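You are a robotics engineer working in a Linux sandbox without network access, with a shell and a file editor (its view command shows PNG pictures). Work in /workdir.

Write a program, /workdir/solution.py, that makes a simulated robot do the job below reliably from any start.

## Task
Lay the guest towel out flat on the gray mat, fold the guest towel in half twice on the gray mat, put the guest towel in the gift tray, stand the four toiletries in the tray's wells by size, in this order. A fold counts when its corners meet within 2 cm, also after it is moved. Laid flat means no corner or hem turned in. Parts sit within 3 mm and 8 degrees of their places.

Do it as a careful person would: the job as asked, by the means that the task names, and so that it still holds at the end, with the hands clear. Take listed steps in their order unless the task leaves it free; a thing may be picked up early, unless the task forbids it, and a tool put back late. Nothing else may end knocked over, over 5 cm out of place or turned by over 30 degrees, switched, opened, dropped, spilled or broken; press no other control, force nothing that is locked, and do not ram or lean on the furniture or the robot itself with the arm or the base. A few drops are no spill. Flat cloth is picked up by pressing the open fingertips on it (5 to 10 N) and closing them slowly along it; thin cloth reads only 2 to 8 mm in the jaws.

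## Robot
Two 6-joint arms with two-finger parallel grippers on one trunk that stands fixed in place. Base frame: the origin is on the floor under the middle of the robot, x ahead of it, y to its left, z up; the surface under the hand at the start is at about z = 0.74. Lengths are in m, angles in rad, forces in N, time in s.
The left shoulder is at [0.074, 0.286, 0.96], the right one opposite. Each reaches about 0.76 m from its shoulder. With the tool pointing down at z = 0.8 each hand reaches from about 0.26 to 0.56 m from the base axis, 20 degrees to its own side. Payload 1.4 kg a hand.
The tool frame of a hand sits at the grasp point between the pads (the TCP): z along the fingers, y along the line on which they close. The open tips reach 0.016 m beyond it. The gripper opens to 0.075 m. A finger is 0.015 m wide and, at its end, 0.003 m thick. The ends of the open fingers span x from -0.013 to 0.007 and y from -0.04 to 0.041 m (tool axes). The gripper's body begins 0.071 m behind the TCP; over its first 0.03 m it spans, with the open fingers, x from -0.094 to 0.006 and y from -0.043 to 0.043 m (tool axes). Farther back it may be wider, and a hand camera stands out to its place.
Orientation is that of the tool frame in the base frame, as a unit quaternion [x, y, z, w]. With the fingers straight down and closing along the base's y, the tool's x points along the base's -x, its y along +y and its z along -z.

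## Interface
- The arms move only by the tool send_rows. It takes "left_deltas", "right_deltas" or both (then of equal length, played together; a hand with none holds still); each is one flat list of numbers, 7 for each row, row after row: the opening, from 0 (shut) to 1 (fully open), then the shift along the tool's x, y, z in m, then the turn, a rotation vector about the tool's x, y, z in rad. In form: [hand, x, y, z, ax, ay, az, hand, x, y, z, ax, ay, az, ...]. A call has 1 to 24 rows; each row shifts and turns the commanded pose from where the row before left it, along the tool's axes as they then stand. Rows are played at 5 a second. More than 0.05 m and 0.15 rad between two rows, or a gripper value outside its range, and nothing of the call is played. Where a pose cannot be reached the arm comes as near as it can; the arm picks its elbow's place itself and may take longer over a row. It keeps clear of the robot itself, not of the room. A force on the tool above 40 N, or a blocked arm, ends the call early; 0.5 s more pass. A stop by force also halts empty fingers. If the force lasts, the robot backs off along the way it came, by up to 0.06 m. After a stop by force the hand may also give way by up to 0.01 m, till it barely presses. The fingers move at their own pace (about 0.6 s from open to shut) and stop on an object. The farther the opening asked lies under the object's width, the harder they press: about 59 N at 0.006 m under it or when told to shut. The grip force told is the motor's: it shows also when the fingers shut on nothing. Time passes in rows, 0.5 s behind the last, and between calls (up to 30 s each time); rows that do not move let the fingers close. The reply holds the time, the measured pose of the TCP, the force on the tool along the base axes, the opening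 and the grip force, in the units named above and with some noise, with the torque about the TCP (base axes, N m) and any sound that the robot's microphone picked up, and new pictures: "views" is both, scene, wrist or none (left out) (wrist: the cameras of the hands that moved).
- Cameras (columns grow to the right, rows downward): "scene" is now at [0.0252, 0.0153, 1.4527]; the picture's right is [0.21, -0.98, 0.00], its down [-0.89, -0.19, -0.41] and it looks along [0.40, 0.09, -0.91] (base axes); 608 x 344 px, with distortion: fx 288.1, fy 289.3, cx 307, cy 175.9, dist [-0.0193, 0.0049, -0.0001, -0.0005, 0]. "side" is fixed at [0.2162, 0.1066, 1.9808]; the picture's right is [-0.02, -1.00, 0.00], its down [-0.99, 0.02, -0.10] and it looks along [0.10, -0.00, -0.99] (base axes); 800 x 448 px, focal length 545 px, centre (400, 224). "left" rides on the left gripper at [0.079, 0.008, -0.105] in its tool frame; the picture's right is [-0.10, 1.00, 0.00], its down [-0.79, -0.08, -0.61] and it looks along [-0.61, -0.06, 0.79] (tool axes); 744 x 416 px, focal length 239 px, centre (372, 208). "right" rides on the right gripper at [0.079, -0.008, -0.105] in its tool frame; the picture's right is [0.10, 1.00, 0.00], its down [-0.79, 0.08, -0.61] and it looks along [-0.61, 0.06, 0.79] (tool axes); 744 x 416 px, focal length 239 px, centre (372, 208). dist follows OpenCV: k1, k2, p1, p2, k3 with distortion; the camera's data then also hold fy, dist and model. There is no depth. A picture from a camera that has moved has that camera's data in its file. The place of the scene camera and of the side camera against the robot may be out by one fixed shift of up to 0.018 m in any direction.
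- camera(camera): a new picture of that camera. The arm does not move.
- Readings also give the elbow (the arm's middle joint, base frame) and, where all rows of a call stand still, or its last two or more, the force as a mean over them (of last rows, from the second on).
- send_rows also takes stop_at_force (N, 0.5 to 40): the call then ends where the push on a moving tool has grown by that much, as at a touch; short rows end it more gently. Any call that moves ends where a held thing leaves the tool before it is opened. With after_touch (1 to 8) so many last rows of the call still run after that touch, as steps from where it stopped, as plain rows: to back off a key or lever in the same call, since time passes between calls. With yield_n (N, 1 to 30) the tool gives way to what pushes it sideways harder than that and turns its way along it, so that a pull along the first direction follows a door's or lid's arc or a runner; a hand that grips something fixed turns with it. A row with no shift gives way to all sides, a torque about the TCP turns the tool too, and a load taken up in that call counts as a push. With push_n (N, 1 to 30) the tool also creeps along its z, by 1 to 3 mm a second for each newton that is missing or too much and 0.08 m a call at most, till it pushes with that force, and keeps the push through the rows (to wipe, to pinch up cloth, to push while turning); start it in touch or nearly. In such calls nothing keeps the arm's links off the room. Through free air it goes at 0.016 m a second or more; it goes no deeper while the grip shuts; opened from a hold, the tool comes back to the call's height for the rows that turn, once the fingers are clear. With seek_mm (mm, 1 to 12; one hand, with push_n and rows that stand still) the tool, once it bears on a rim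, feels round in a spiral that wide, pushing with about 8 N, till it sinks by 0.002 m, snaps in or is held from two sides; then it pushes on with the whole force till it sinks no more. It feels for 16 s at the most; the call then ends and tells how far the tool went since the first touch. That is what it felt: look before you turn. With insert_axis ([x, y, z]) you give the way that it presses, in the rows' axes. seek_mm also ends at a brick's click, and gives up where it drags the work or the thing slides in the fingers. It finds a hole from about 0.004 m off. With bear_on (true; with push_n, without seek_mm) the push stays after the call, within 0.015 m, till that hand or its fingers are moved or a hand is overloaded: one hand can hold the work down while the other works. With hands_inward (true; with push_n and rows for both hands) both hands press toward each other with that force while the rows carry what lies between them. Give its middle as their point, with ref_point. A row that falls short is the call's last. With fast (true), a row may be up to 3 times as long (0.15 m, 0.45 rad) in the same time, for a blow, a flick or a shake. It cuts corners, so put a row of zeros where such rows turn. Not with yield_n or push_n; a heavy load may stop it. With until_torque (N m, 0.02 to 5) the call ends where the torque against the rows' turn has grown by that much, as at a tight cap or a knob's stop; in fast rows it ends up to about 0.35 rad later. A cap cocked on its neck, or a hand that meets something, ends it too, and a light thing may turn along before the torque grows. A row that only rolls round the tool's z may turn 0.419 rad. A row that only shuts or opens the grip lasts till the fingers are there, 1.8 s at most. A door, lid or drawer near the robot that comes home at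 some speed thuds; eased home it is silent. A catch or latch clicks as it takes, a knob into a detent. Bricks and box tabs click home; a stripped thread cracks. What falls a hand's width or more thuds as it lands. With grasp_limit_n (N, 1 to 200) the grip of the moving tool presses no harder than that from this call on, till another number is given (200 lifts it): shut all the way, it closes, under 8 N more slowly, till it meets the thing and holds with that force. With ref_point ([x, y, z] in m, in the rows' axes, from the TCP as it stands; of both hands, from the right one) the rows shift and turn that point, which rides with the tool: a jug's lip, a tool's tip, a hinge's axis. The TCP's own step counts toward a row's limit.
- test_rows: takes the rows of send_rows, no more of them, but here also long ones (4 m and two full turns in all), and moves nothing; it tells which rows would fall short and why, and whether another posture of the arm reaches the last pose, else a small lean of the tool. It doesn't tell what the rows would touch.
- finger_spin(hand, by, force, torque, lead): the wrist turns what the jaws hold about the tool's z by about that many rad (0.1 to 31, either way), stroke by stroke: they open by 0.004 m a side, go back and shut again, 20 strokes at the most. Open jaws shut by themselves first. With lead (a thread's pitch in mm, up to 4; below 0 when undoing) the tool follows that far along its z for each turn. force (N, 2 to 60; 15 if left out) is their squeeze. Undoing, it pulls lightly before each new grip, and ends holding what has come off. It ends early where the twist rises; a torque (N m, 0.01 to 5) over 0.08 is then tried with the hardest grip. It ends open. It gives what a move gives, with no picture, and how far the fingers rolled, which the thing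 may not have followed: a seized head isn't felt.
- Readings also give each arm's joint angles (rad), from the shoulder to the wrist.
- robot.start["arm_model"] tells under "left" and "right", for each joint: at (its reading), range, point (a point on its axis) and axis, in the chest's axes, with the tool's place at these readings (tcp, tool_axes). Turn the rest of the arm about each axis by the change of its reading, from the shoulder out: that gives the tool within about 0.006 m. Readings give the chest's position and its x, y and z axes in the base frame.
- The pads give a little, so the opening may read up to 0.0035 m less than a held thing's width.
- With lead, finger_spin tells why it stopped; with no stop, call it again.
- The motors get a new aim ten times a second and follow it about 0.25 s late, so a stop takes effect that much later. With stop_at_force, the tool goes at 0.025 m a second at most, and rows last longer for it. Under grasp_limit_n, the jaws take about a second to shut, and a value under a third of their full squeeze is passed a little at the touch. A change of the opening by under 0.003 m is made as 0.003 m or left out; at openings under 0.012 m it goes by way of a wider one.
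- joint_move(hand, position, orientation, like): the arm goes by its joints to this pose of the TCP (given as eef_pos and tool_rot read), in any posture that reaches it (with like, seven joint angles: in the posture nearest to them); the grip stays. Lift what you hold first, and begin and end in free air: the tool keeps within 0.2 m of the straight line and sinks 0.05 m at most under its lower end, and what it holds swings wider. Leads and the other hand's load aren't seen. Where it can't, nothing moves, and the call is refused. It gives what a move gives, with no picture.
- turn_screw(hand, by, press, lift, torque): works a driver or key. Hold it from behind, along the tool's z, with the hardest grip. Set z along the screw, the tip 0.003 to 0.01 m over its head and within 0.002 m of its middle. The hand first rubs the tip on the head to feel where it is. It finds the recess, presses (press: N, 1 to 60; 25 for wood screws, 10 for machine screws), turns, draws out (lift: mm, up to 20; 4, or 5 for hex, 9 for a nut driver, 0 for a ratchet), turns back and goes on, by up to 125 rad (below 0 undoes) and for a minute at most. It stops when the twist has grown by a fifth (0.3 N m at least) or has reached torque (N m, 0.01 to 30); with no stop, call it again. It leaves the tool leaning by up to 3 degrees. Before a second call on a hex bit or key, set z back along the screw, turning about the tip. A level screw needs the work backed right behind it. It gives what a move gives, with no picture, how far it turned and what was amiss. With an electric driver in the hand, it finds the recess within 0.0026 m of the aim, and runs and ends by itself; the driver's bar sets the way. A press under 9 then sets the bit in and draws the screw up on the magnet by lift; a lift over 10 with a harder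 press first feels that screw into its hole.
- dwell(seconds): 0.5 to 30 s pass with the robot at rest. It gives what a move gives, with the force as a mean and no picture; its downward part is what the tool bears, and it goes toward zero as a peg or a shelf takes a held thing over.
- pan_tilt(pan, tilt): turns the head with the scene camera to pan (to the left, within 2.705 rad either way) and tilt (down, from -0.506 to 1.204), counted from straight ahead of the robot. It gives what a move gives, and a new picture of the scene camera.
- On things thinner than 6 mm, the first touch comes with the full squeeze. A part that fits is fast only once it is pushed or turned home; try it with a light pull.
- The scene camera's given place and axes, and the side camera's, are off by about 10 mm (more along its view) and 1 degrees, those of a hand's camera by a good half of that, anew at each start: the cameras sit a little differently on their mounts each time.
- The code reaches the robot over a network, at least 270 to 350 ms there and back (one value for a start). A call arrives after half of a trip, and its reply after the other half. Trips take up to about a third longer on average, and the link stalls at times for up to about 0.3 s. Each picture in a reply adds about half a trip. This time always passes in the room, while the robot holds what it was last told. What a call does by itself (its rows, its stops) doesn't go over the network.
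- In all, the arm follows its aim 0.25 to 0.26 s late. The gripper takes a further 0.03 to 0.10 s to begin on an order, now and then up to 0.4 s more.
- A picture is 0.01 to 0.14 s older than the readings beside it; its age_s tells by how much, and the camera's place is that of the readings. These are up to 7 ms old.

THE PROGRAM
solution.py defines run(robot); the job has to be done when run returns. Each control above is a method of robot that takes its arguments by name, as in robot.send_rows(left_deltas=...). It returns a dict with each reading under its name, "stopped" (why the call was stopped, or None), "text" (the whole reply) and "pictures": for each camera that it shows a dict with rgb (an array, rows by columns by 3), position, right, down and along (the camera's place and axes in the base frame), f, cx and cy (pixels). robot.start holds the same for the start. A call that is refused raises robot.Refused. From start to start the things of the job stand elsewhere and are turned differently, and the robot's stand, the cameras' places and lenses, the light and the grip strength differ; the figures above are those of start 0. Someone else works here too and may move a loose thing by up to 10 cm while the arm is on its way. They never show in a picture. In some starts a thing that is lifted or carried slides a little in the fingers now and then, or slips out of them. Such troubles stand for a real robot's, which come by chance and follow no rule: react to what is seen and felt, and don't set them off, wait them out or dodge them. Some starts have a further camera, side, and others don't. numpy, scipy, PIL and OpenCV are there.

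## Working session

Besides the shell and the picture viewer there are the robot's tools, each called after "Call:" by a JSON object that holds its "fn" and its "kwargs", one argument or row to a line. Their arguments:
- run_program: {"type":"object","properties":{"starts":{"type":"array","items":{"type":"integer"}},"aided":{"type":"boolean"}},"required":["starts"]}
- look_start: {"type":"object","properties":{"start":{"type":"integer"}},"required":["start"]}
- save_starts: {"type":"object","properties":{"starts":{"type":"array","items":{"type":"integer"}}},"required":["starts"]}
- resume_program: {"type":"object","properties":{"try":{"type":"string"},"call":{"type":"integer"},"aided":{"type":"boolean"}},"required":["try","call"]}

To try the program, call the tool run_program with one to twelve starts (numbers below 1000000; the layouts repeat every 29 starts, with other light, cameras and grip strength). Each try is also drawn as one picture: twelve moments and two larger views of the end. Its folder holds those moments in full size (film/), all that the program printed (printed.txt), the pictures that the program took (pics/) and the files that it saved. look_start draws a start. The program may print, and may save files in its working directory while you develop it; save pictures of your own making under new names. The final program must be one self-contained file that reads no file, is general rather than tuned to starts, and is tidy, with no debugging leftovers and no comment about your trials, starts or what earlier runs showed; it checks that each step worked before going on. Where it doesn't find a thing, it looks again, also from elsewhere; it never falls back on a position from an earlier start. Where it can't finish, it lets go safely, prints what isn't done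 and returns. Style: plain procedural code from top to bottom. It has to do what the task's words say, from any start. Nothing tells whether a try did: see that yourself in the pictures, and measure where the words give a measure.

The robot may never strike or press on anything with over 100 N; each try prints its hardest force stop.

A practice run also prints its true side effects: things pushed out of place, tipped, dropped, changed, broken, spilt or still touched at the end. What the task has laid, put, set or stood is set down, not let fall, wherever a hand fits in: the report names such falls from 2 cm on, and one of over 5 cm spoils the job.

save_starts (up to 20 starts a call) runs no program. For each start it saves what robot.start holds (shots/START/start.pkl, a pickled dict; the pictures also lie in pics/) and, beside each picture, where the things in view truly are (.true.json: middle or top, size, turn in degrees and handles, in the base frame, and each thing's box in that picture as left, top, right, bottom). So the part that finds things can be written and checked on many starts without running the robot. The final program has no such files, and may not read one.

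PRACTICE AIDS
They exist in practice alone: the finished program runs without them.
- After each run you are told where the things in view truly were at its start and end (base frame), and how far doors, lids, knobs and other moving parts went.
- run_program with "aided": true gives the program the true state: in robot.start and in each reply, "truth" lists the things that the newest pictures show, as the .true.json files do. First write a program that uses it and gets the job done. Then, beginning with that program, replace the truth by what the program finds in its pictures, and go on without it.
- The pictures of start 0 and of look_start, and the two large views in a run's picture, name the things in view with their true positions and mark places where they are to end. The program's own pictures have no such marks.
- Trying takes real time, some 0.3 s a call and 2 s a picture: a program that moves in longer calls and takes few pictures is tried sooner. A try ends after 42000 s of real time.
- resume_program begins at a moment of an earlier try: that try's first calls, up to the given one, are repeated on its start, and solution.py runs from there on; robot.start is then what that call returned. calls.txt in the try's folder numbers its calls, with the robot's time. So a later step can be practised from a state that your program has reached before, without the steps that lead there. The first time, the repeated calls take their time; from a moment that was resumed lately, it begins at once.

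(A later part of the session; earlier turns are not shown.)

Call:
{"fn": "run_program", "kwargs": {
  "starts": [3481,3511,3542,3573,3603,3634,3665,3695,3726,3757,3788,3818],
  "aided": true
}}

```text
start 3481: the program ran to its end; ended at 938 s after 361 calls; force stops 1, the hardest at 52 N; side effects: none; picture: runs/033_start3481/film.png
truly, at the start (base frame, m): guest towel middle [0.393, 0.382, 0.761], its own corners [[0.353, 0.488, 0.743], [0.325, 0.331, 0.743], [0.294, 0.279, 0.743], [0.407, 0.476, 0.787]], 31% lying open; gray mat top [0.371, 0.19, 0.74], turned -90.0 degrees; gift tray top [0.401, 0.048, 0.755], turned -90.0 degrees; gift tray middle [0.401, 0.012, 0.762], turned -90.0 degrees; hand cream pot middle [0.331, -0.257, 0.771], turned 178.0 degrees; rose oil vial middle [0.25, -0.209, 0.785], turned -108.0 degrees; bath salts tube middle [0.233, -0.012, 0.779], turned -90.0 degrees; balm stick middle [0.233, -0.16, 0.783], turned -90.0 degrees; black prep board middle [0.361, -0.11, 0.745], turned -90.0 degrees
truly, at the end (base frame, m): guest towel middle [0.364, 0.388, 0.749], its own corners [[0.36, 0.599, 0.745], [0.365, 0.55, 0.751], [0.297, 0.214, 0.773], [0.441, 0.328, 0.744]], 50% lying open; gray mat top [0.371, 0.19, 0.74], turned -90.0 degrees; gift tray top [0.401, 0.048, 0.755], turned -90.0 degrees; gift tray middle [0.401, 0.012, 0.762], turned -90.0 degrees; hand cream pot middle [0.331, -0.257, 0.771], turned 178.0 degrees; rose oil vial middle [0.25, -0.209, 0.785], turned -108.0 degrees; bath salts tube middle [0.233, -0.012, 0.779], turned -90.0 degrees; balm stick middle [0.233, -0.16, 0.783], turned -90.0 degrees; black prep board middle [0.361, -0.11, 0.745], turned -90.0 degrees
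Not done: the towel isn't folded and in the tray, and the toiletries aren't in their wells

start 3511: the program ran to its end; ended at 940 s after 374 calls; force stops 0; side effects: none; picture: runs/033_start3511/film.png
truly, at the start (base frame, m): guest towel middle [0.443, 0.432, 0.761], its own corners [[0.403, 0.538, 0.743], [0.375, 0.381, 0.743], [0.344, 0.329, 0.743], [0.457, 0.526, 0.787]], 31% lying open; gray mat top [0.421, 0.24, 0.74], turned -90.0 degrees; gift tray top [0.454, 0.001, 0.755], turned -93.0 degrees; gift tray middle [0.453, -0.035, 0.762], turned -93.0 degrees; hand cream pot middle [0.286, -0.009, 0.774], turned -93.0 degrees; rose oil vial middle [0.271, -0.156, 0.785], turned -179.0 degrees; bath salts tube middle [0.29, 0.071, 0.779], turned -93.0 degrees; balm stick middle [0.275, -0.064, 0.783], turned -49.0 degrees; black prep board middle [0.413, -0.033, 0.745], turned -93.0 degrees
truly, at the end (base frame, m): guest towel middle [0.328, 0.386, 0.745], its own corners [[0.323, 0.514, 0.743], [0.405, 0.596, 0.744], [0.478, 0.225, 0.743], [0.223, 0.187, 0.748]], 86% lying open; gray mat top [0.421, 0.24, 0.74], turned -90.0 degrees; gift tray top [0.454, 0.001, 0.755], turned -93.0 degrees; gift tray middle [0.453, -0.035, 0.762], turned -93.0 degrees; hand cream pot middle [0.286, -0.009, 0.774], turned -93.0 degrees; rose oil vial middle [0.272, -0.156, 0.785], turned -180.0 degrees; bath salts tube middle [0.29, 0.071, 0.779], turned -93.0 degrees; balm stick middle [0.275, -0.064, 0.783], turned -49.0 degrees
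Not done: the towel isn't folded and in the tray, and the toiletries aren't in their wells

start 3542: the program ran to its end; ended at 923 s after 358 calls; force stops 0; side effects: none; picture: runs/033_start3542/film.png
truly, at the start (base frame, m): guest towel middle [0.393, 0.432, 0.761], its own corners [[0.353, 0.538, 0.743], [0.325, 0.381, 0.743], [0.294, 0.329, 0.743], [0.407, 0.526, 0.787]], 31% lying open; gray mat top [0.371, 0.24, 0.74], turned -90.0 degrees; gift tray top [0.389, -0.006, 0.755], turned 2.0 degrees; gift tray middle [0.425, -0.005, 0.762], turned 2.0 degrees; hand cream pot middle [0.328, -0.175, 0.774], turned -95.0 degrees; rose oil vial middle [0.232, -0.191, 0.785], turned -138.0 degrees; bath salts tube middle [0.233, 0.038, 0.779], turned -90.0 degrees; balm stick middle [0.233, -0.11, 0.783], turned -90.0 degrees; black prep board middle [0.361, -0.06, 0.745], turned -90.0 degrees
truly, at the end (base frame, m): guest towel middle [0.378, 0.355, 0.752], its own corners [[0.461, 0.516, 0.749], [0.355, 0.495, 0.758], [0.277, 0.167, 0.751], [0.288, 0.423, 0.743]], 50% lying open; gray mat top [0.371, 0.24, 0.74], turned -90.0 degrees; gift tray top [0.389, -0.006, 0.755], turned 2.0 degrees; gift tray middle [0.425, -0.005, 0.762], turned 2.0 degrees; hand cream pot middle [0.328, -0.175, 0.774], turned -95.0 degrees; rose oil vial middle [0.232, -0.191, 0.785], turned -138.0 degrees; bath salts tube middle [0.233, 0.038, 0.779], turned -90.0 degrees; balm stick middle [0.233, -0.11, 0.783], turned -90.0 degrees
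Not done: the towel isn't folded and in the tray, and the toiletries aren't in their wells

start 3573: the program ran to its end; ended at 912 s after 352 calls; force stops 0; side effects: none; picture: runs/033_start3573/film.png
truly, at the start (base frame, m): guest towel middle [0.493, 0.432, 0.761], its own corners [[0.453, 0.538, 0.743], [0.425, 0.381, 0.743], [0.394, 0.329, 0.743], [0.507, 0.526, 0.787]], 31% lying open; gray mat top [0.471, 0.24, 0.74], turned -90.0 degrees; gift tray top [0.501, -0.024, 0.755], turned -90.0 degrees; gift tray middle [0.501, -0.06, 0.762], turned -90.0 degrees; hand cream pot middle [0.333, -0.042, 0.774], turned -90.0 degrees; rose oil vial middle [0.327, -0.19, 0.785], turned 85.0 degrees; bath salts tube middle [0.333, 0.038, 0.779], turned -90.0 degrees; balm stick middle [0.333, -0.11, 0.783], turned -90.0 degrees; black prep board middle [0.461, -0.06, 0.745], turned -90.0 degrees
truly, at the end (base frame, m): guest towel middle [0.411, 0.343, 0.753], its own corners [[0.434, 0.495, 0.743], [0.311, 0.389, 0.748], [0.315, 0.163, 0.745], [0.376, 0.358, 0.743]], 45% lying open; gray mat top [0.471, 0.24, 0.74], turned -90.0 degrees; gift tray top [0.501, -0.024, 0.755], turned -90.0 degrees; gift tray middle [0.501, -0.06, 0.762], turned -90.0 degrees; hand cream pot middle [0.333, -0.042, 0.774], turned -90.0 degrees; rose oil vial middle [0.327, -0.19, 0.785], turned 85.0 degrees; bath salts tube middle [0.333, 0.038, 0.779], turned -90.0 degrees; balm stick middle [0.333, -0.11, 0.783], turned -90.0 degrees
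Not done: the towel isn't folded and in the tray, and the toiletries aren't in their wells

start 3603: the program ran to its end; ended at 933 s after 361 calls; force stops 1, the hardest at 45 N; side effects: none; picture: runs/033_start3603/film.png
truly, at the start (base frame, m): guest towel middle [0.393, 0.382, 0.761], its own corners [[0.353, 0.488, 0.743], [0.325, 0.331, 0.743], [0.294, 0.279, 0.743], [0.407, 0.476, 0.787]], 31% lying open; gray mat top [0.371, 0.19, 0.74], turned -90.0 degrees; gift tray top [0.401, -0.074, 0.755], turned -90.0 degrees; gift tray middle [0.401, -0.11, 0.762], turned -90.0 degrees; hand cream pot middle [0.233, -0.092, 0.774], turned -90.0 degrees; rose oil vial middle [0.233, -0.218, 0.785], turned -90.0 degrees; bath salts tube middle [0.233, -0.012, 0.779], turned -90.0 degrees; balm stick middle [0.233, -0.16, 0.783], turned -90.0 degrees; black prep board middle [0.361, -0.11, 0.745], turned -90.0 degrees
truly, at the end (base frame, m): guest towel middle [0.37, 0.342, 0.75], its own corners [[0.31, 0.499, 0.743], [0.442, 0.469, 0.743], [0.265, 0.391, 0.745], [0.274, 0.158, 0.765]], 52% lying open; gray mat top [0.371, 0.19, 0.74], turned -90.0 degrees; gift tray top [0.401, -0.074, 0.755], turned -90.0 degrees; gift tray middle [0.401, -0.11, 0.762], turned -90.0 degrees; hand cream pot middle [0.233, -0.092, 0.774], turned -90.0 degrees; rose oil vial middle [0.233, -0.218, 0.785], turned -90.0 degrees; bath salts tube middle [0.233, -0.012, 0.779], turned -90.0 degrees; balm stick middle [0.233, -0.16, 0.783], turned -90.0 degrees; black prep board middle [0.361, -0.11, 0.745], turned -90.0 degrees
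Not done: the towel isn't folded and in the tray, and the toiletries aren't in their wells

start 3634: the program ran to its end; ended at 915 s after 346 calls; force stops 0; side effects: none; picture: runs/033_start3634/film.png
truly, at the start (base frame, m): guest towel middle [0.393, 0.382, 0.761], its own corners [[0.353, 0.488, 0.743], [0.325, 0.331, 0.743], [0.294, 0.279, 0.743], [0.407, 0.476, 0.787]], 31% lying open; gray mat top [0.371, 0.19, 0.74], turned -90.0 degrees; gift tray top [0.401, -0.074, 0.755], turned -90.0 degrees; gift tray middle [0.401, -0.11, 0.762], turned -90.0 degrees; hand cream pot middle [0.233, -0.092, 0.774], turned -90.0 degrees; rose oil vial middle [0.233, -0.218, 0.785], turned -90.0 degrees; bath salts tube middle [0.233, -0.012, 0.779], turned -90.0 degrees; balm stick middle [0.249, -0.165, 0.783], turned -114.0 degrees; black prep board middle [0.361, -0.11, 0.745], turned -90.0 degrees
truly, at the end (base frame, m): guest towel middle [0.352, 0.295, 0.75], its own corners [[0.492, 0.419, 0.764], [0.473, 0.448, 0.75], [0.335, 0.124, 0.754], [0.33, 0.11, 0.744]], 47% lying open; gray mat top [0.371, 0.19, 0.74], turned -90.0 degrees; gift tray top [0.401, -0.074, 0.755], turned -90.0 degrees; gift tray middle [0.401, -0.11, 0.762], turned -90.0 degrees; hand cream pot middle [0.233, -0.092, 0.774], turned -90.0 degrees; rose oil vial middle [0.233, -0.218, 0.785], turned -90.0 degrees; bath salts tube middle [0.233, -0.012, 0.779], turned -90.0 degrees; balm stick middle [0.249, -0.165, 0.783], turned -114.0 degrees; black prep board middle [0.361, -0.11, 0.745], turned -90.0 degrees
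Not done: the towel isn't folded and in the tray, and the toiletries aren't in their wells

start 3665: the program ran to its end; ended at 905 s after 365 calls; force stops 2, the hardest at 67 N; side effects: none; picture: runs/033_start3665/film.png
truly, at the start (base frame, m): guest towel middle [0.493, 0.432, 0.761], its own corners [[0.453, 0.538, 0.743], [0.425, 0.382, 0.743], [0.394, 0.329, 0.743], [0.507, 0.526, 0.787]], 31% lying open; gray mat top [0.471, 0.24, 0.74], turned -90.0 degrees; gift tray top [0.501, -0.024, 0.755], turned -90.0 degrees; gift tray middle [0.501, -0.06, 0.762], turned -90.0 degrees; hand cream pot middle [0.333, -0.042, 0.774], turned -90.0 degrees; rose oil vial middle [0.333, -0.168, 0.785], turned -90.0 degrees; bath salts tube middle [0.343, 0.068, 0.779], turned -117.0 degrees; balm stick middle [0.334, -0.094, 0.783], turned 22.0 degrees; black prep board middle [0.461, -0.06, 0.745], turned -90.0 degrees
truly, at the end (base frame, m): guest towel middle [0.325, 0.316, 0.744], its own corners [[0.229, 0.391, 0.684], [0.256, 0.146, 0.696], [0.271, 0.439, 0.743], [0.421, 0.458, 0.747]], 46% lying open; gray mat top [0.471, 0.24, 0.74], turned -90.0 degrees; gift tray top [0.501, -0.024, 0.755], turned -90.0 degrees; gift tray middle [0.501, -0.06, 0.762], turned -90.0 degrees; hand cream pot middle [0.333, -0.042, 0.774], turned -90.0 degrees; rose oil vial middle [0.333, -0.168, 0.785], turned -90.0 degrees; bath salts tube middle [0.343, 0.068, 0.779], turned -117.0 degrees; balm stick middle [0.334, -0.094, 0.783], turned 22.0 degrees
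Not done: the towel isn't folded and in the tray, and the toiletries aren't in their wells

start 3695: the program ran to its end; ended at 940 s after 365 calls; force stops 0; side effects: none; picture: runs/033_start3695/film.png
truly, at the start (base frame, m): guest towel middle [0.343, 0.382, 0.761], its own corners [[0.303, 0.488, 0.743], [0.275, 0.331, 0.743], [0.244, 0.279, 0.743], [0.357, 0.476, 0.787]], 31% lying open; gray mat top [0.321, 0.19, 0.74], turned -90.0 degrees; gift tray top [0.396, 0.04, 0.755], turned -83.0 degrees; gift tray middle [0.401, 0.004, 0.762], turned -83.0 degrees; hand cream pot middle [0.21, -0.056, 0.774], turned -90.0 degrees; rose oil vial middle [0.211, -0.182, 0.785], turned -90.0 degrees; bath salts tube middle [0.21, 0.024, 0.779], turned -90.0 degrees; balm stick middle [0.29, -0.203, 0.783], turned -176.0 degrees; black prep board middle [0.339, -0.074, 0.745], turned -90.0 degrees
truly, at the end (base frame, m): guest towel middle [0.409, 0.046, 0.771], its own corners [[0.323, -0.015, 0.77], [0.328, -0.01, 0.78], [0.323, -0.017, 0.758], [0.323, -0.017, 0.764]], 24% lying open; gray mat top [0.321, 0.19, 0.74], turned -90.0 degrees; gift tray top [0.397, 0.039, 0.755], turned -83.0 degrees; gift tray middle [0.401, 0.004, 0.762], turned -83.0 degrees; hand cream pot middle [0.211, -0.056, 0.774], turned -90.0 degrees; rose oil vial middle [0.211, -0.182, 0.785], turned -90.0 degrees; bath salts tube middle [0.21, 0.024, 0.779], turned -90.0 degrees; balm stick middle [0.29, -0.203, 0.783], turned -176.0 degrees
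Not done: the towel isn't folded and in the tray, and the toiletries aren't in their wells

start 3726: the program ran to its end; ended at 915 s after 357 calls; force stops 2, the hardest at 56 N; side effects: none; picture: runs/033_start3726/film.png
truly, at the start (base frame, m): guest towel middle [0.443, 0.482, 0.761], its own corners [[0.403, 0.588, 0.743], [0.375, 0.431, 0.743], [0.344, 0.379, 0.743], [0.457, 0.576, 0.787]], 31% lying open; gray mat top [0.421, 0.29, 0.74], turned -90.0 degrees; gift tray top [0.451, 0.026, 0.755], turned -90.0 degrees; gift tray middle [0.451, -0.01, 0.762], turned -90.0 degrees; hand cream pot middle [0.292, 0.015, 0.774], turned -178.0 degrees; rose oil vial middle [0.297, -0.131, 0.785], turned -155.0 degrees; bath salts tube middle [0.283, 0.088, 0.779], turned -90.0 degrees; balm stick middle [0.3, -0.06, 0.783], turned 150.0 degrees; black prep board middle [0.411, -0.01, 0.745], turned -90.0 degrees
truly, at the end (base frame, m): guest towel middle [0.332, 0.379, 0.746], its own corners [[0.496, 0.237, 0.743], [0.255, 0.166, 0.745], [0.295, 0.526, 0.743], [0.38, 0.594, 0.746]], 83% lying open; gray mat top [0.421, 0.29, 0.74], turned -90.0 degrees; gift tray top [0.451, 0.026, 0.755], turned -90.0 degrees; gift tray middle [0.451, -0.01, 0.762], turned -90.0 degrees; hand cream pot middle [0.292, 0.015, 0.774], turned -178.0 degrees; rose oil vial middle [0.297, -0.131, 0.785], turned -155.0 degrees; bath salts tube middle [0.283, 0.088, 0.779], turned -90.0 degrees; balm stick middle [0.3, -0.06, 0.783], turned 150.0 degrees
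Not done: the towel isn't folded and in the tray, and the toiletries aren't in their wells

start 3757: the program ran to its end; ended at 911 s after 341 calls; force stops 0; side effects: none; picture: runs/033_start3757/film.png
truly, at the start (base frame, m): guest towel middle [0.443, 0.332, 0.761], its own corners [[0.403, 0.438, 0.743], [0.375, 0.281, 0.743], [0.344, 0.229, 0.743], [0.457, 0.426, 0.787]], 31% lying open; gray mat top [0.421, 0.14, 0.74], turned -90.0 degrees; gift tray top [0.526, -0.1, 0.755], turned -178.0 degrees; gift tray middle [0.49, -0.101, 0.762], turned -178.0 degrees; hand cream pot middle [0.279, -0.139, 0.774], turned -88.0 degrees; rose oil vial middle [0.337, -0.276, 0.785], turned -114.0 degrees; bath salts tube middle [0.276, -0.059, 0.779], turned -88.0 degrees; balm stick middle [0.391, -0.261, 0.783], turned -110.0 degrees; black prep board middle [0.407, -0.153, 0.745], turned -88.0 degrees
truly, at the end (base frame, m): guest towel middle [0.335, 0.275, 0.752], its own corners [[0.399, 0.193, 0.743], [0.405, 0.2, 0.751], [0.402, 0.187, 0.755], [0.397, 0.2, 0.771]], 27% lying open; gray mat top [0.421, 0.14, 0.74], turned -90.0 degrees; gift tray top [0.526, -0.1, 0.755], turned -178.0 degrees; gift tray middle [0.49, -0.101, 0.762], turned -178.0 degrees; hand cream pot middle [0.279, -0.139, 0.774], turned -88.0 degrees; rose oil vial middle [0.337, -0.276, 0.785], turned -114.0 degrees; bath salts tube middle [0.276, -0.059, 0.779], turned -88.0 degrees; balm stick middle [0.391, -0.261, 0.783], turned -110.0 degrees; black prep board middle [0.407, -0.153, 0.745], turned -88.0 degrees
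Not done: the towel isn't folded and in the tray, and the toiletries aren't in their wells

start 3788: the program ran to its end; ended at 907 s after 331 calls; force stops 3, the hardest at 70 N; side effects: none; picture: runs/033_start3788/film.png
truly, at the start (base frame, m): guest towel middle [0.493, 0.432, 0.761], its own corners [[0.453, 0.538, 0.743], [0.425, 0.381, 0.743], [0.394, 0.329, 0.743], [0.507, 0.526, 0.787]], 31% lying open; gray mat top [0.471, 0.24, 0.74], turned -90.0 degrees; gift tray top [0.541, 0.047, 0.755], turned -173.0 degrees; gift tray middle [0.506, 0.043, 0.762], turned -173.0 degrees; hand cream pot middle [0.324, -0.04, 0.774], turned -90.0 degrees; rose oil vial middle [0.324, -0.166, 0.785], turned -90.0 degrees; bath salts tube middle [0.324, 0.04, 0.779], turned -90.0 degrees; balm stick middle [0.324, -0.108, 0.783], turned -90.0 degrees; black prep board middle [0.452, -0.057, 0.745], turned -90.0 degrees
truly, at the end (base frame, m): guest towel middle [0.37, 0.373, 0.75], its own corners [[0.419, 0.48, 0.749], [0.443, 0.58, 0.748], [0.314, 0.321, 0.783], [0.31, 0.158, 0.756]], 57% lying open; gray mat top [0.471, 0.24, 0.74], turned -90.0 degrees; gift tray top [0.542, 0.046, 0.755], turned -173.0 degrees; gift tray middle [0.506, 0.042, 0.762], turned -173.0 degrees; hand cream pot middle [0.324, -0.04, 0.774], turned -90.0 degrees; rose oil vial middle [0.324, -0.166, 0.785], turned -90.0 degrees; bath salts tube middle [0.324, 0.04, 0.779], turned -90.0 degrees; balm stick middle [0.324, -0.108, 0.783], turned -90.0 degrees
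Not done: the towel isn't folded and in the tray, and the toiletries aren't in their wells

start 3818: the program ran to its end; ended at 925 s after 357 calls; force stops 0; side effects: none; picture: runs/033_start3818/film.png
truly, at the start (base frame, m): guest towel middle [0.493, 0.432, 0.761], its own corners [[0.453, 0.538, 0.743], [0.425, 0.381, 0.743], [0.394, 0.329, 0.743], [0.507, 0.526, 0.787]], 31% lying open; gray mat top [0.471, 0.24, 0.74], turned -90.0 degrees; gift tray top [0.494, -0.005, 0.755], turned -89.0 degrees; gift tray middle [0.494, -0.041, 0.762], turned -89.0 degrees; hand cream pot middle [0.326, -0.026, 0.774], turned -89.0 degrees; rose oil vial middle [0.328, -0.152, 0.785], turned -89.0 degrees; bath salts tube middle [0.325, 0.054, 0.779], turned -89.0 degrees; balm stick middle [0.327, -0.079, 0.783], turned 152.0 degrees; black prep board middle [0.454, -0.042, 0.745], turned -89.0 degrees
truly, at the end (base frame, m): guest towel middle [0.512, 0.003, 0.772], its own corners [[0.451, -0.042, 0.758], [0.426, -0.052, 0.771], [0.422, -0.047, 0.775], [0.428, -0.046, 0.801]], 24% lying open; gray mat top [0.471, 0.24, 0.74], turned -90.0 degrees; gift tray top [0.494, -0.005, 0.755], turned -89.0 degrees; gift tray middle [0.495, -0.041, 0.762], turned -89.0 degrees; hand cream pot middle [0.326, -0.026, 0.774], turned -89.0 degrees; rose oil vial middle [0.329, -0.152, 0.785], turned -89.0 degrees; bath salts tube middle [0.325, 0.054, 0.779], turned -89.0 degrees; balm stick middle [0.327, -0.079, 0.783], turned 152.0 degrees
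Not done: the towel isn't folded and in the tray, and the toiletries aren't in their wells
```

```bash
cd /workdir; python tools/ops.py 033 across2 force3 squeeze3 | cut -c1-210 | head -90
```

```text
start3481    235 fold1 stays(-0.0 -0.5) moves(+1.6 +0.4) top 2.2 w3.6 w3.6
    249 fold1 stays(-0.1 -0.5) moves(+1.4 +0.3) top 2.2 | STRIP 0.1196 0.0039 | STRIP 0.1277 0.0169 | askew | NOT FLAT | anyhow
start3511    204 fold1 stays(-0.6 +0.7) moves(+0.8 +0.5) top 2.2 w2.9 w4.8
    218 fold1 stays(-0.6 +0.6) moves(+0.8 +0.3) top 2.2 | STRIP 0.1251 0.0039 | STRIP 0.128 0.0093 | folded
    272 fold2      al -0.5 +0.3 -2.1  ac +0.5 -0.7 -1.4  z [0.  0.6 1.4 3.2] gap 2.3 span 2.5 top 4.5 w16.2 cant0.75 | FOLD 0.0269
    300 after stroke al -0.5 +0.3 -1.4  ac +0.5 -0.7 -1.2  z [0.  0.6 1.3 2.3] gap 1.6 span 2.0 top 4.5 | FOLD 0.0199 | ready | in the tray
    359 after tray al +0.9 +1.8 +0.4  ac +0.7 +0.3 +0.7  z [0.  0.5 1.4 1.9] gap 1.4 span 1.8 top 5.1 w9.0 cant0.70 <-0.013 6.5 200> | TRAY 0.0167 | askew | FLAT | halved
    575 fold1 stays(-0.6 +1.4) moves(+1.2 +1.5) top 2.1 w2.9 w2.9
    589 fold1 stays(-0.5 +1.5) moves(+1.1 +1.5) top 2.2 | STRIP 0.1309 0.0043 | STRIP 0.1365 0.0192 | askew | NOT FLAT | anyhow
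start3542    420 fold1 stays(-0.3 -0.4) moves(+2.1 -0.2) top 2.3 w4.3 w4.3
    434 fold1 stays(-0.3 -0.4) moves(+1.8 -0.2) top 2.2 | STRIP 0.1242 0.0031 | STRIP 0.1222 0.02 | askew | FLAT | halved
    808 fold1 stays(-0.7 +0.6) moves(+2.0 +0.7) top 2.6 w2.9 w2.9
    822 fold1 stays(-0.6 +0.7) moves(+2.0 +0.8) top 2.5 | STRIP 0.1267 0.0106 | STRIP 0.1303 inf | askew | NOT FLAT | anyhow
start3573    208 fold1 stays(+0.1 -0.3) moves(+1.2 +1.3) top 2.2 w3.8 w4.8
    223 fold1 stays(+0.1 -0.3) moves(+1.1 +1.1) top 2.2 | STRIP 0.1238 0.0048 | STRIP 0.1291 0.0175 | askew | FLAT | halved
    437 fold1 stays(-0.9 +0.2) moves(+0.8 +0.0) top 2.7 w3.6 w4.8
    452 fold1 stays(-0.8 +0.3) moves(+0.6 -0.1) top 2.7 | STRIP 0.1235 0.0078 | STRIP 0.1294 0.0043 | folded
    506 fold2      al -0.8 +0.4 -1.2  ac +0.3 -0.1 -0.0  z [0.  1.1 1.6 2.5] gap 1.6 span 1.6 top 4.3 w16.2 cant0.65 | FOLD 0.016 | ready | in the tray
    566 after tray al +1.4 +2.4 +1.1  ac +0.7 +0.8 +1.7  z [0.  0.6 1.2 1.9] gap 1.4 span 2.6 top 5.1 w9.0 cant0.70 <-0.009 10 200>
    583 after nudge al +1.4 +2.4 +1.0  ac +0.8 +0.8 +1.7  z [0.  0.5 1.1 1.8] gap 1.4 span 2.5 top 5.1 | TRAY 0.0178 | askew | NOT FLAT | anyhow
start3603    284 fold1 stays(-0.1 -0.4) moves(+0.7 +0.3) top 2.1 w5.1 w4.8
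    301 fold1 stays(-0.1 -0.4) moves(+0.6 +0.2) top 2.1 | STRIP 0.1274 0.004 | STRIP 0.1265 0.0062 | folded
    351 fold2      al -0.0 +0.6 -0.4  ac -0.4 -0.2 -0.4  z [0.  0.6 1.1 2.1] gap 1.0 span 1.0 top 3.9 w15.8 cant0.85 | FOLD 0.01 | ready | in the tray
    411 after tray al +0.7 +0.9 +0.6  ac +0.4 +0.2 +0.8  z [0.  0.6 1.3 3.3] gap 0.3 span 1.0 top 5.9 w19.4 cant0.71 <-0.009 6.5 12> | TRAY 0.0071 | askew
    MISS w19.0 cant0.75 w7.5 w7.8 w5.3 w3.8 w3.4 | FLAT | halved
    866 fold1 stays(-0.2 +0.2) moves(-1.2 -1.5) top 2.1 w3.8 w3.2
    880 fold1 stays(-0.2 +0.2) moves(-1.1 -1.5) top 2.1 | STRIP 0.1266 0.0044 | STRIP 0.1267 0.0198 | askew | NOT FLAT | anyhow
start3634    209 fold1 stays(-0.9 +1.1) moves(+1.3 -0.1) top 2.2 w3.6 w4.0
    226 fold1 stays(-0.9 +1.2) moves(+1.2 -0.1) top 2.3 | STRIP 0.1243 0.0161 | STRIP 0.1253 0.011 | folded
    276 fold2      al -0.8 +0.0 -0.7  ac +1.2 +0.4 +0.8  z [0.  0.5 0.9 1.7] gap 0.8 span 1.4 top 4.1 w11.8 cant0.60 | FOLD 0.0111 | ready | in the tray
    338 after tray al +0.9 +2.0 +1.7  ac +0.7 +0.2 +0.8  z [0.  0.3 0.2 1.6] gap 0.3 span 2.0 top 5.1 w12.4 cant0.56 <-0.013 6.5 200>
    353 after nudge al +0.9 +2.0 +1.7  ac +0.7 +0.2 +0.7  z [0.  0.3 0.1 1.6] gap 0.3 span 2.0 top 5.0 | TRAY 0.0066 | askew | FLAT | halved
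    665 fold1 stays(-0.7 +0.2) moves(+0.8 -0.2) top 2.2 w7.2 w4.4
    683 fold1 stays(-0.7 +0.1) moves(+0.7 -0.2) top 2.2 | STRIP 0.124 0.0067 | STRIP 0.1212 0.0052 | folded
    732 fold2      al -0.8 +0.4 -1.4  ac +0.2 -0.2 -0.1  z [0.  0.6 1.7 3.2] gap 1.8 span 1.8 top 4.0 w16.2 cant0.61 | FOLD 0.0256 | ready | in the tray
    795 after tray al +1.1 +2.3 +1.3  ac +0.5 +0.5 +1.6  z [0.  0.  2.1 2.4] gap 1.0 span 2.4 top 5.2 w14.0 cant0.56 <-0.009 10 12>
    811 after nudge al +1.2 +2.7 +1.7  ac +0.2 +0.4 +1.5  z [0.  0.  1.6 1.9] gap 1.0 span 2.7 top 5.0 | TRAY 0.0164 | askew | NOT FLAT | anyhow
start3665    254 fold1 stays(-0.4 -0.2) moves(+1.7 +0.9) top 2.2 w2.4 w3.4
    268 fold1 stays(-0.3 -0.3) moves(+1.6 +0.8) top 2.1 | STRIP 0.1271 0.0023 | STRIP 0.123 0.0184 | askew
    MISS w7.4 w3.4 w2.9
    MISS w4.1 w5.3 w10.8 w6.7 w7.7 w7.0 w6.0 w6.5 w6.7 w4.8 w5.0 w5.8 w4.6 w2.6 | NOT FLAT | anyhow
start3695    184 fold1 stays(-0.2 -0.5) moves(+1.0 -0.7) top 2.2 w3.4 w4.9 | STRIP 0.1259 0.0046 | STRIP 0.1264 0.0094 | folded
    233 fold2      al -0.2 +0.5 -1.5  ac -0.5 -0.9 -0.7  z [0.  0.6 1.7 2.9] gap 2.0 span 2.0 top 4.4 w16.4 cant0.75 | FOLD 0.0178 | ready | in the tray
    292 after tray al +1.9 +2.6 +0.8  ac +0.3 +0.5 +1.5  z [0.  0.1 1.  1.6] gap 1.8 span 2.6 top 5.0 w8.3 cant0.76 <-0.009 10 200> | TRAY 0.0221 | askew | FLAT | halved
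    819 fold1 stays(-0.9 -0.1) moves(+1.3 +0.5) top 2.6 w4.2 w4.4
    832 fold1 stays(-0.9 -0.1) moves(+1.2 +0.5) top 2.6 | STRIP 0.1267 0.0067 | STRIP 0.1252 0.01 | folded
    881 fold2      al -0.6 -0.2 -1.0  ac +0.1 -0.3 -0.7  z [0.  1.  1.4 2.7] gap 0.7 span 1.2 top 4.0 w12.1 cant0.71 | FOLD 0.0143 | ready | in the tray
start3726    208 fold1 stays(-0.6 +0.3) moves(+0.8 +0.0) top 2.3 w3.5 w5.5
    222 fold1 stays(-0.7 +0.4) moves(+0.8 -0.1) top 2.4 | STRIP 0.1215 0.0078 | STRIP 0.1311 0.0075 | folded
    272 fold2      al -0.5 +0.2 -1.0  ac +0.3 -1.8 -1.2  z [0.  0.8 1.1 2.8] gap 1.2 span 2.2 top 5.4 w16.8 cant0.90 | FOLD inf | askew
    MISS w8.6 w7.0 w2.7 w3.9 | NOT FLAT | anyhow
start3757    210 fold1 stays(-0.3 +0.3) moves(+1.3 +0.7) top 2.2 w5.0 w4.8
    225 fold1 stays(-0.4 +0.3) moves(+1.3 +0.7) top 2.2 | STRIP 0.1232 0.0039 | STRIP 0.1286 0.0184 | askew
    MISS w3.4 w3.6 | FLAT | halved
    846 fold1 stays(-0.8 +0.7) moves(+0.7 +0.5) top 2.6 w4.6 w4.8
    862 fold1 stays(-0.8 +0.8) moves(+0.6 +0.4) top 2.7 | STRIP 0.1233 0.0113 | STRIP 0.1275 0.0106 | folded
start3788    214 fold1 stays(-1.4 +0.9) moves(+1.1 +0.6) top 2.8 w4.8 w5.2
    228 fold1 stays(-1.4 +1.0) moves(+1.0 +0.5) top 2.8 | STRIP 0.1326 0.0178 | askew
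    MISS w7.0 w6.3 w2.6 | FLAT | halved
    525 fold1 stays(-0.3 -0.2) moves(+0.7 -0.2) top 2.4 w4.4 w7.0
    539 fold1 stays(-0.3 -0.3) moves(+0.6 -0.3) top 2.2 | STRIP 0.1258 0.0029 | STRIP 0.1261 0.0035 | folded
    593 fold2      al -0.3 +0.7 -0.3  ac -0.2 -1.7 -1.5  z [0.  0.6 1.2 2.4] gap 1.0 span 1.8 top 4.5 w12.6 cant0.70 | FOLD 0.0171 | ready
    626 after slide al -0.2 +0.7 -0.2  ac -0.4 -1.9 -1.8  z [0.  0.6 1.1 2.5] gap 1.0 span 2.1 top 4.7 | in the tray
    673 after tray al +6.7 -1.6 +0.8  ac -5.2 -6.3 -5.4  z [0.8 1.5 0.  2.6] gap -2.3 span 8.5 top 6.6 w19.2 cant0.75 <-0.013 10 12>
    692 after nudge al +6.8 -2.3 -0.6  ac -5.9 -6.5 -5.1  z [0.6 1.3 0.  2.7] gap -1.7 span 9.2 top 6.5 | anyhow | NOT FLAT | anyhow
start3818    264 fold1 stays(-0.7 +0.1) moves(+0.9 -0.2) top 2.2 w4.3 w6.2
    279 fold1 stays(-0.7 +0.0) moves(+0.8 -0.2) top 2.1 | STRIP 0.1302 0.0058 | STRIP 0.1294 0.0073 | folded
    330 fold2      al -0.6 +0.8 -0.6  ac -0.0 -1.0 -0.8  z [0.  0.6 0.8 2. ] gap 1.4 span 1.7 top 4.1 w11.3 cant0.60 | FOLD 0.0153 | ready | in the tray
    390 after tray al +0.8 +2.4 +1.7  ac -0.2 -1.5 -1.2  z [0.  0.5 0.3 2. ] gap 0.7 span 2.8 top 4.9 w9.7 cant0.71 <-0.009 10 200>
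    405 after nudge al +0.8 +2.4 +1.7  ac -0.2 -1.6 -1.3  z [0.  0.5 0.3 1.9] gap 0.7 span 2.9 top 4.9 | TRAY 0.0209 | askew | FLAT | halved
    802 fold1 stays(-0.4 -0.2) moves(+1.6 +0.7) top 2.9 w2.7 w5.1
    816 fold1 stays(-0.4 -0.3) moves(+1.2 +0.5) top 2.6 | STRIP 0.1228 0.0012 | STRIP 0.1308 0.0133 | folded
    865 fold2      al -0.2 +0.4 -1.1  ac +0.0 -0.8 -1.6  z [0.  1.4 1.3 3.4] gap 1.6 span 2.0 top 4.3 w12.4 cant0.76 | FOLD 0.0245 | ready | in the tray
```

```bash
cd /workdir; for d in runs/033_*; do echo -n "${d: -4}: "; grep -vE '^  #' $d/log.txt | grep -E 'STATE|FLAT|ERROR' | sed 's/STATE //' | tr '\n' ' ' | cut -c1-330; echo; done; grep -h 'force\b\|stopped\|Stopped' runs/033_*/log.txt | grep '^  #' | cut -c1-250 | head -12
```

```text
3481: [187] FLAT [232] halved [258] askew [937] NOT FLAT [937] anyhow 

3511: [157] FLAT [201] halved [269] folded [310] ready [355] in the tray [409] askew [527] FLAT [572] halved [598] askew [939] NOT FLAT [939] anyhow 

3542: [368] FLAT [417] halved [442] askew [761] FLAT [805] halved [832] askew [922] NOT FLAT [922] anyhow 

3573: [160] FLAT [205] halved [233] askew [390] FLAT [434] halved [502] folded [516] ready [562] in the tray [644] askew [911] NOT FLAT [911] anyhow 

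3603: [236] FLAT [281] halved [348] folded [362] ready [407] in the tray [461] askew [818] FLAT [862] halved [888] askew [932] NOT FLAT [932] anyhow 

3634: [161] FLAT [206] halved [273] folded [287] ready [334] in the tray [409] askew [616] FLAT [661] halved [729] folded [743] ready [791] in the tray [867] askew [914] NOT FLAT [914] anyhow 

3665: [209] FLAT [250] halved [277] askew [904] NOT FLAT [904] anyhow 

3695: [136] FLAT [181] halved [230] folded [243] ready [288] in the tray [343] askew [771] FLAT [815] halved [878] folded [892] ready [936] in the tray 

3726: [161] FLAT [204] halved [269] folded [282] askew [914] NOT FLAT [914] anyhow 

3757: [161] FLAT [206] halved [234] askew [796] FLAT [842] halved [908] folded 

3788: [163] FLAT [210] halved [233] askew [476] FLAT [522] halved [590] folded [603] ready [670] in the tray [692] anyhow [906] NOT FLAT [906] anyhow 

3818: [213] FLAT [261] halved [327] folded [341] ready [386] in the tray [458] askew [752] FLAT [798] halved [862] folded [875] ready [921] in the tray 

  #47 t=104.5 real=211 send_rows {'grasp_limit_n': 200, 'right_deltas': 7} r [0.2618, 0.2044, 0.7718] F[-1.5, -0.6, 3.2] w0.013 g9.3 stopped in row 7 (right hand): the held thing left the tool; the commanded pose is now the  []
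  #114 t=278.2 real=544 send_rows {'grasp_limit_n': 200, 'left_deltas': 7} l [0.3851, 0.5609, 0.7621] F[6.6, 1.2, 1.5] w0.0137 g10.6 stopped in row 7 (left hand): the held thing left the tool; the commanded pose is now the   []
  #164 t=412.8 real=789 send_rows {'grasp_limit_n': 200, 'left_deltas': 4} l [0.2564, 0.2053, 0.7606] F[-1.5, -1.3, 0.8] w0.0065 g27.3 stopped in row 2 (left hand): the force on the tool passed its limit at 52 N (the readings  []
  #177 t=452.4 real=874 send_rows {'grasp_limit_n': 200, 'left_deltas': 7} l [0.3586, 0.4989, 0.7627] F[1.2, 0.6, 4.8] w0.0133 g8.3 stopped in row 7 (left hand): the held thing left the tool; the commanded pose is now the   []
  #285 t=746.0 real=1481 send_rows {'grasp_limit_n': 200, 'left_deltas': 7, 'right_deltas': 7} l [0.2376, 0.4746, 0.7614] F[-0.5, 0.4, 2.1] w0.013 g1.4 r [0.2592, 0.1983, 0.774] F[-1.2, -0.6, 3.3] w0.0133 g6.8 stopped in row 7 (right hand): the held 
  #16 t=34.0 real=55 send_rows {'grasp_limit_n': 200, 'left_deltas': 7} l [0.3685, 0.3308, 0.7569] F[-0.5, 0.6, 2.4] w0.0134 g0.1 stopped in row 7 (left hand): the held thing left the tool; the commanded pose is now the   []
  #71 t=176.2 real=351 send_rows {'grasp_limit_n': 200, 'right_deltas': 7, 'left_deltas': 7} l [0.2632, 0.4853, 0.7589] F[-1.8, -0.7, 3.6] w0.0151 g0.1 r [0.252, 0.1623, 0.7634] F[-1.8, -1.4, 4.1] w0.0132 g1.4 stopped in row 7 (left hand): the held t
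  #97 t=244.2 real=473 send_rows {'grasp_limit_n': 200, 'left_deltas': 13} l [0.3624, 0.5346, 0.7657] F[1.1, 0.3, 2.2] w0.0162 g4.1 stopped in row 13 (left hand): the held thing left the tool; the commanded pose is now the  []
  #169 t=429.0 real=811 send_rows {'grasp_limit_n': 200, 'left_deltas': 7} l [0.3798, 0.2145, 0.762] F[-0.4, -0.2, 3.3] w0.0134 g6.9 stopped in row 7 (left hand): the held thing left the tool; the commanded pose is now the   []
  #185 t=473.9 real=894 send_rows {'grasp_limit_n': 200, 'left_deltas': 7, 'right_deltas': 7} l [0.4532, 0.4722, 0.76] F[-1.2, 0.4, 2.5] w0.0139 g1.1 r [0.3228, 0.2112, 0.7654] F[-6.5, -7.5, 1.4] w0.0132 g0.1 stopped in row 7 (left hand): the held th
  #214 t=545.5 real=1051 send_rows {'grasp_limit_n': 200, 'right_deltas': 7, 'left_deltas': 7} l [0.2643, 0.5031, 0.7591] F[-1.6, -0.1, 4.2] w0.0139 g3.5 r [0.2484, 0.1723, 0.7635] F[-0.2, 7.5, 3.6] w0.0128 g0.8 stopped in row 7 (right hand): the hel
  #335 t=846.3 real=1656 send_rows {'grasp_limit_n': 200, 'left_deltas': 7, 'right_deltas': 7} l [0.2674, 0.5267, 0.76] F[-0.9, 0.3, 3.9] w0.0128 g1.5 r [0.2411, 0.1864, 0.7639] F[-3.4, -4.7, 2.9] w0.0126 g0.9 stopped in row 7 (right hand): the held 
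```

```bash
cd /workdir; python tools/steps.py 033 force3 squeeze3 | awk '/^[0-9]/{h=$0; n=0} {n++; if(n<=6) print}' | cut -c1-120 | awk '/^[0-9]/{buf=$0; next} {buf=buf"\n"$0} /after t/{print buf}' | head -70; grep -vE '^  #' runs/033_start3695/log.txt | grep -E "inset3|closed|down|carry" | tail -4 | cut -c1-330
```

```text
3511 left 1 6.5 200
   before  al -0.8 -1.2 -0.5 -2.1  ac -0.4 +0.1 -1.2 -1.7  z +0.0 +0.6 +1.3 +2.3
   nipped  al -2.9 -3.3 -3.4 -3.4  ac -2.1 -1.2 -2.2 -2.8  z +0.6 +1.5 +2.7 +3.2
   over4   al -18.8 -18.9 -19.1 -18.9  ac -1.8 -0.6 -2.0 -2.0  z +0.0 +1.5 +2.6 +3.4
   opened  al -3.7 -3.0 -2.0 -3.0  ac -2.2 -1.1 -1.6 -1.7  z +0.2 +1.8 +3.7 +3.9
   after t al -2.3 -1.4 -0.5 -1.9  ac -2.2 -1.6 -2.0 -1.5  z +0.0 +0.5 +1.4 +1.9
3573 left 1 10 200
   before  al -0.6 -1.4 -0.2 -1.8  ac -0.9 -0.6 -1.1 -1.0  z +0.0 +1.1 +1.6 +2.5
   nipped  al -3.7 -4.0 -2.5 -3.0  ac -2.4 -1.8 -2.3 -2.5  z +0.3 +1.6 +3.6 +3.9
   over4   al -18.9 -18.1 -16.4 -16.8  ac -2.2 -1.9 -2.5 -2.4  z +0.0 +1.8 +3.4 +3.7
   opened  al -4.8 -3.1 -1.5 -2.4  ac -2.1 -2.0 -2.1 -1.5  z +0.5 +2.5 +3.9 +4.3
   after t al -2.6 -1.1 -0.1 -1.3  ac -3.1 -2.6 -2.6 -1.6  z +0.0 +0.6 +1.2 +1.9
3603 left 1 6.5 12
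   before  al -1.1 -1.1 -0.5 -1.5  ac -0.2 -0.6 -0.4 -0.5  z +0.0 +0.6 +1.1 +2.1
   nipped  al -3.5 -3.4 -3.2 -3.3  ac -0.8 -0.9 -1.2 -1.0  z +0.0 +0.7 +1.6 +4.2
   over4   al -18.8 -18.4 -17.9 -17.4  ac -2.0 -2.1 -2.6 -1.8  z +0.0 +1.6 +3.1 +5.3
   opened  al -4.2 -3.9 -3.2 -3.5  ac -1.8 -1.5 -2.0 -1.0  z +0.0 +1.2 +2.7 +5.2
   after t al -2.8 -2.1 -1.9 -2.2  ac -1.9 -1.5 -1.7 -1.1  z +0.0 +0.6 +1.3 +3.3
3634 left 1 6.5 200
   before  al -0.7 -1.5 -0.6 -1.4  ac -1.1 +0.1 -0.7 -0.3  z +0.0 +0.5 +0.9 +1.7
   nipped  al -3.3 -3.3 -3.2 -2.7  ac -2.5 -1.2 -1.0 -1.0  z +0.0 +0.1 +1.3 +4.4
   over4   al -17.9 -18.9 -18.6 -16.5  ac -3.4 -1.7 -2.4 -1.2  z +0.1 +0.0 +1.3 +4.0
   opened  al -3.5 -3.2 -3.8 -2.9  ac -2.5 -1.4 -1.7 +0.0  z +0.1 +0.5 +1.8 +4.9
   after t al -2.8 -1.9 -0.8 -1.1  ac -1.0 -0.3 -0.8 -0.1  z +0.0 +0.3 +0.2 +1.6
3634 left 1 10 12
   before  al -0.7 -1.5 -0.3 -2.1  ac -0.9 -0.7 -1.2 -1.0  z +0.0 +0.6 +1.7 +3.2
   nipped  al -4.2 -4.9 -2.5 -3.2  ac -2.0 -1.7 -3.0 -2.3  z +0.2 +0.1 +4.0 +4.0
   over4   al -18.5 -19.6 -16.7 -17.4  ac -3.1 -2.5 -3.9 -2.9  z +0.0 +0.3 +4.1 +4.2
   opened  al -3.5 -4.4 -2.0 -3.3  ac -2.5 -2.0 -2.5 -1.7  z +0.9 +1.0 +5.2 +6.0
   after t al -2.6 -1.4 -0.2 -1.0  ac -3.0 -2.8 -3.0 -1.8  z +0.0 +0.0 +2.1 +2.4
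3695 left 1 10 200
   before  al -0.5 -0.7 +0.1 -2.0  ac -0.8 -1.3 -1.7 -1.5  z +0.0 +0.6 +1.7 +2.9
   nipped  al -3.7 -4.3 -2.8 -3.3  ac -2.5 -2.7 -2.9 -2.6  z +0.5 +1.2 +3.2 +3.3
   over4   al -18.3 -19.1 -18.3 -18.8  ac -1.8 -2.0 -2.3 -1.5  z +0.0 +1.1 +3.5 +3.4
   opened  al -4.2 -3.0 -1.0 -2.4  ac -2.1 -2.2 -2.4 -1.3  z +0.9 +2.6 +4.3 +4.2
   after t al -2.0 -0.1 +0.7 -0.9  ac -3.0 -3.0 -3.0 -1.7  z +0.0 +0.1 +1.0 +1.6
3788 left -1 10 12
   before  al -1.2 -1.4 -0.5 -1.5  ac -0.7 -1.1 -2.6 -2.5  z +0.0 +0.6 +1.1 +2.5
   nipped  al -2.2 -2.1 -1.6 -2.2  ac -1.0 -1.2 -2.6 -2.6  z +0.8 +1.4 +1.3 +4.4
   over4   al -3.8 +5.4 -19.4 -19.4  ac +3.8 -1.5 -2.9 -1.0  z +1.1 +0.0 +13.6 +16.7
   opened  al -2.6 +5.0 -3.6 -1.6  ac +3.5 -1.6 -3.1 -1.9  z +2.7 +3.1 +1.6 +4.4
   after t al -2.3 +4.6 -3.5 -1.2  ac +3.4 -1.5 -3.0 -1.9  z +2.9 +3.6 +2.1 +4.7
3818 left 1 10 200
   before  al -0.9 -1.5 -0.1 -1.5  ac -0.4 -0.4 -1.4 -1.2  z +0.0 +0.6 +0.8 +2.0
   nipped  al -3.4 -4.1 -3.8 -2.9  ac -1.2 -0.7 -1.5 -1.6  z +0.9 +1.2 +1.6 +3.9
   over4   al -17.9 -18.5 -18.4 -17.2  ac -2.1 -1.8 -2.5 -2.5  z +0.0 +0.4 +0.7 +3.0
   opened  al -3.4 -3.4 -3.2 -3.3  ac -1.3 -1.1 -1.8 -1.7  z +1.2 +1.9 +2.4 +5.3
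   after t al -2.8 -2.0 -0.5 -1.2  ac -0.5 -0.8 -2.2 -1.8  z +0.0 +0.5 +0.3 +2.0
[895] {'limit': 6000, 'end': 900, 'brush': 0.024, 'slack': 0.008, 'glide': 0.002, 'flap1': {'left': 0.034, 'right': 0.0365}, 'width1': 0.134, 'meet1': 0.0165, 'squeeze': 5.5, 'across2': -0.013, 'short2': 0.006, 'meet2': 0.026, 'inset3': 0.045, 'depth3': 0.05, 'cant3': 0.75, 'force3': 6.5, 'drag3': 0.01, 'squeeze3': 12, 'widen3':
[895] carry left 1 [0.0831 0.     0.    ] [-1.4004  0.      0.    ] 0.75 0.45 [0.4056 0.0552 3.312 ]
[910] down left [-0.0014  0.0036 -0.0004] [0.0868 0.2113 0.0014] [2.6, -1.4, 10.0]
[915] closed left [-0.0026 -0.0028 -0.0011] 0.0208 [-0.5, -5.7, 10.4]
```

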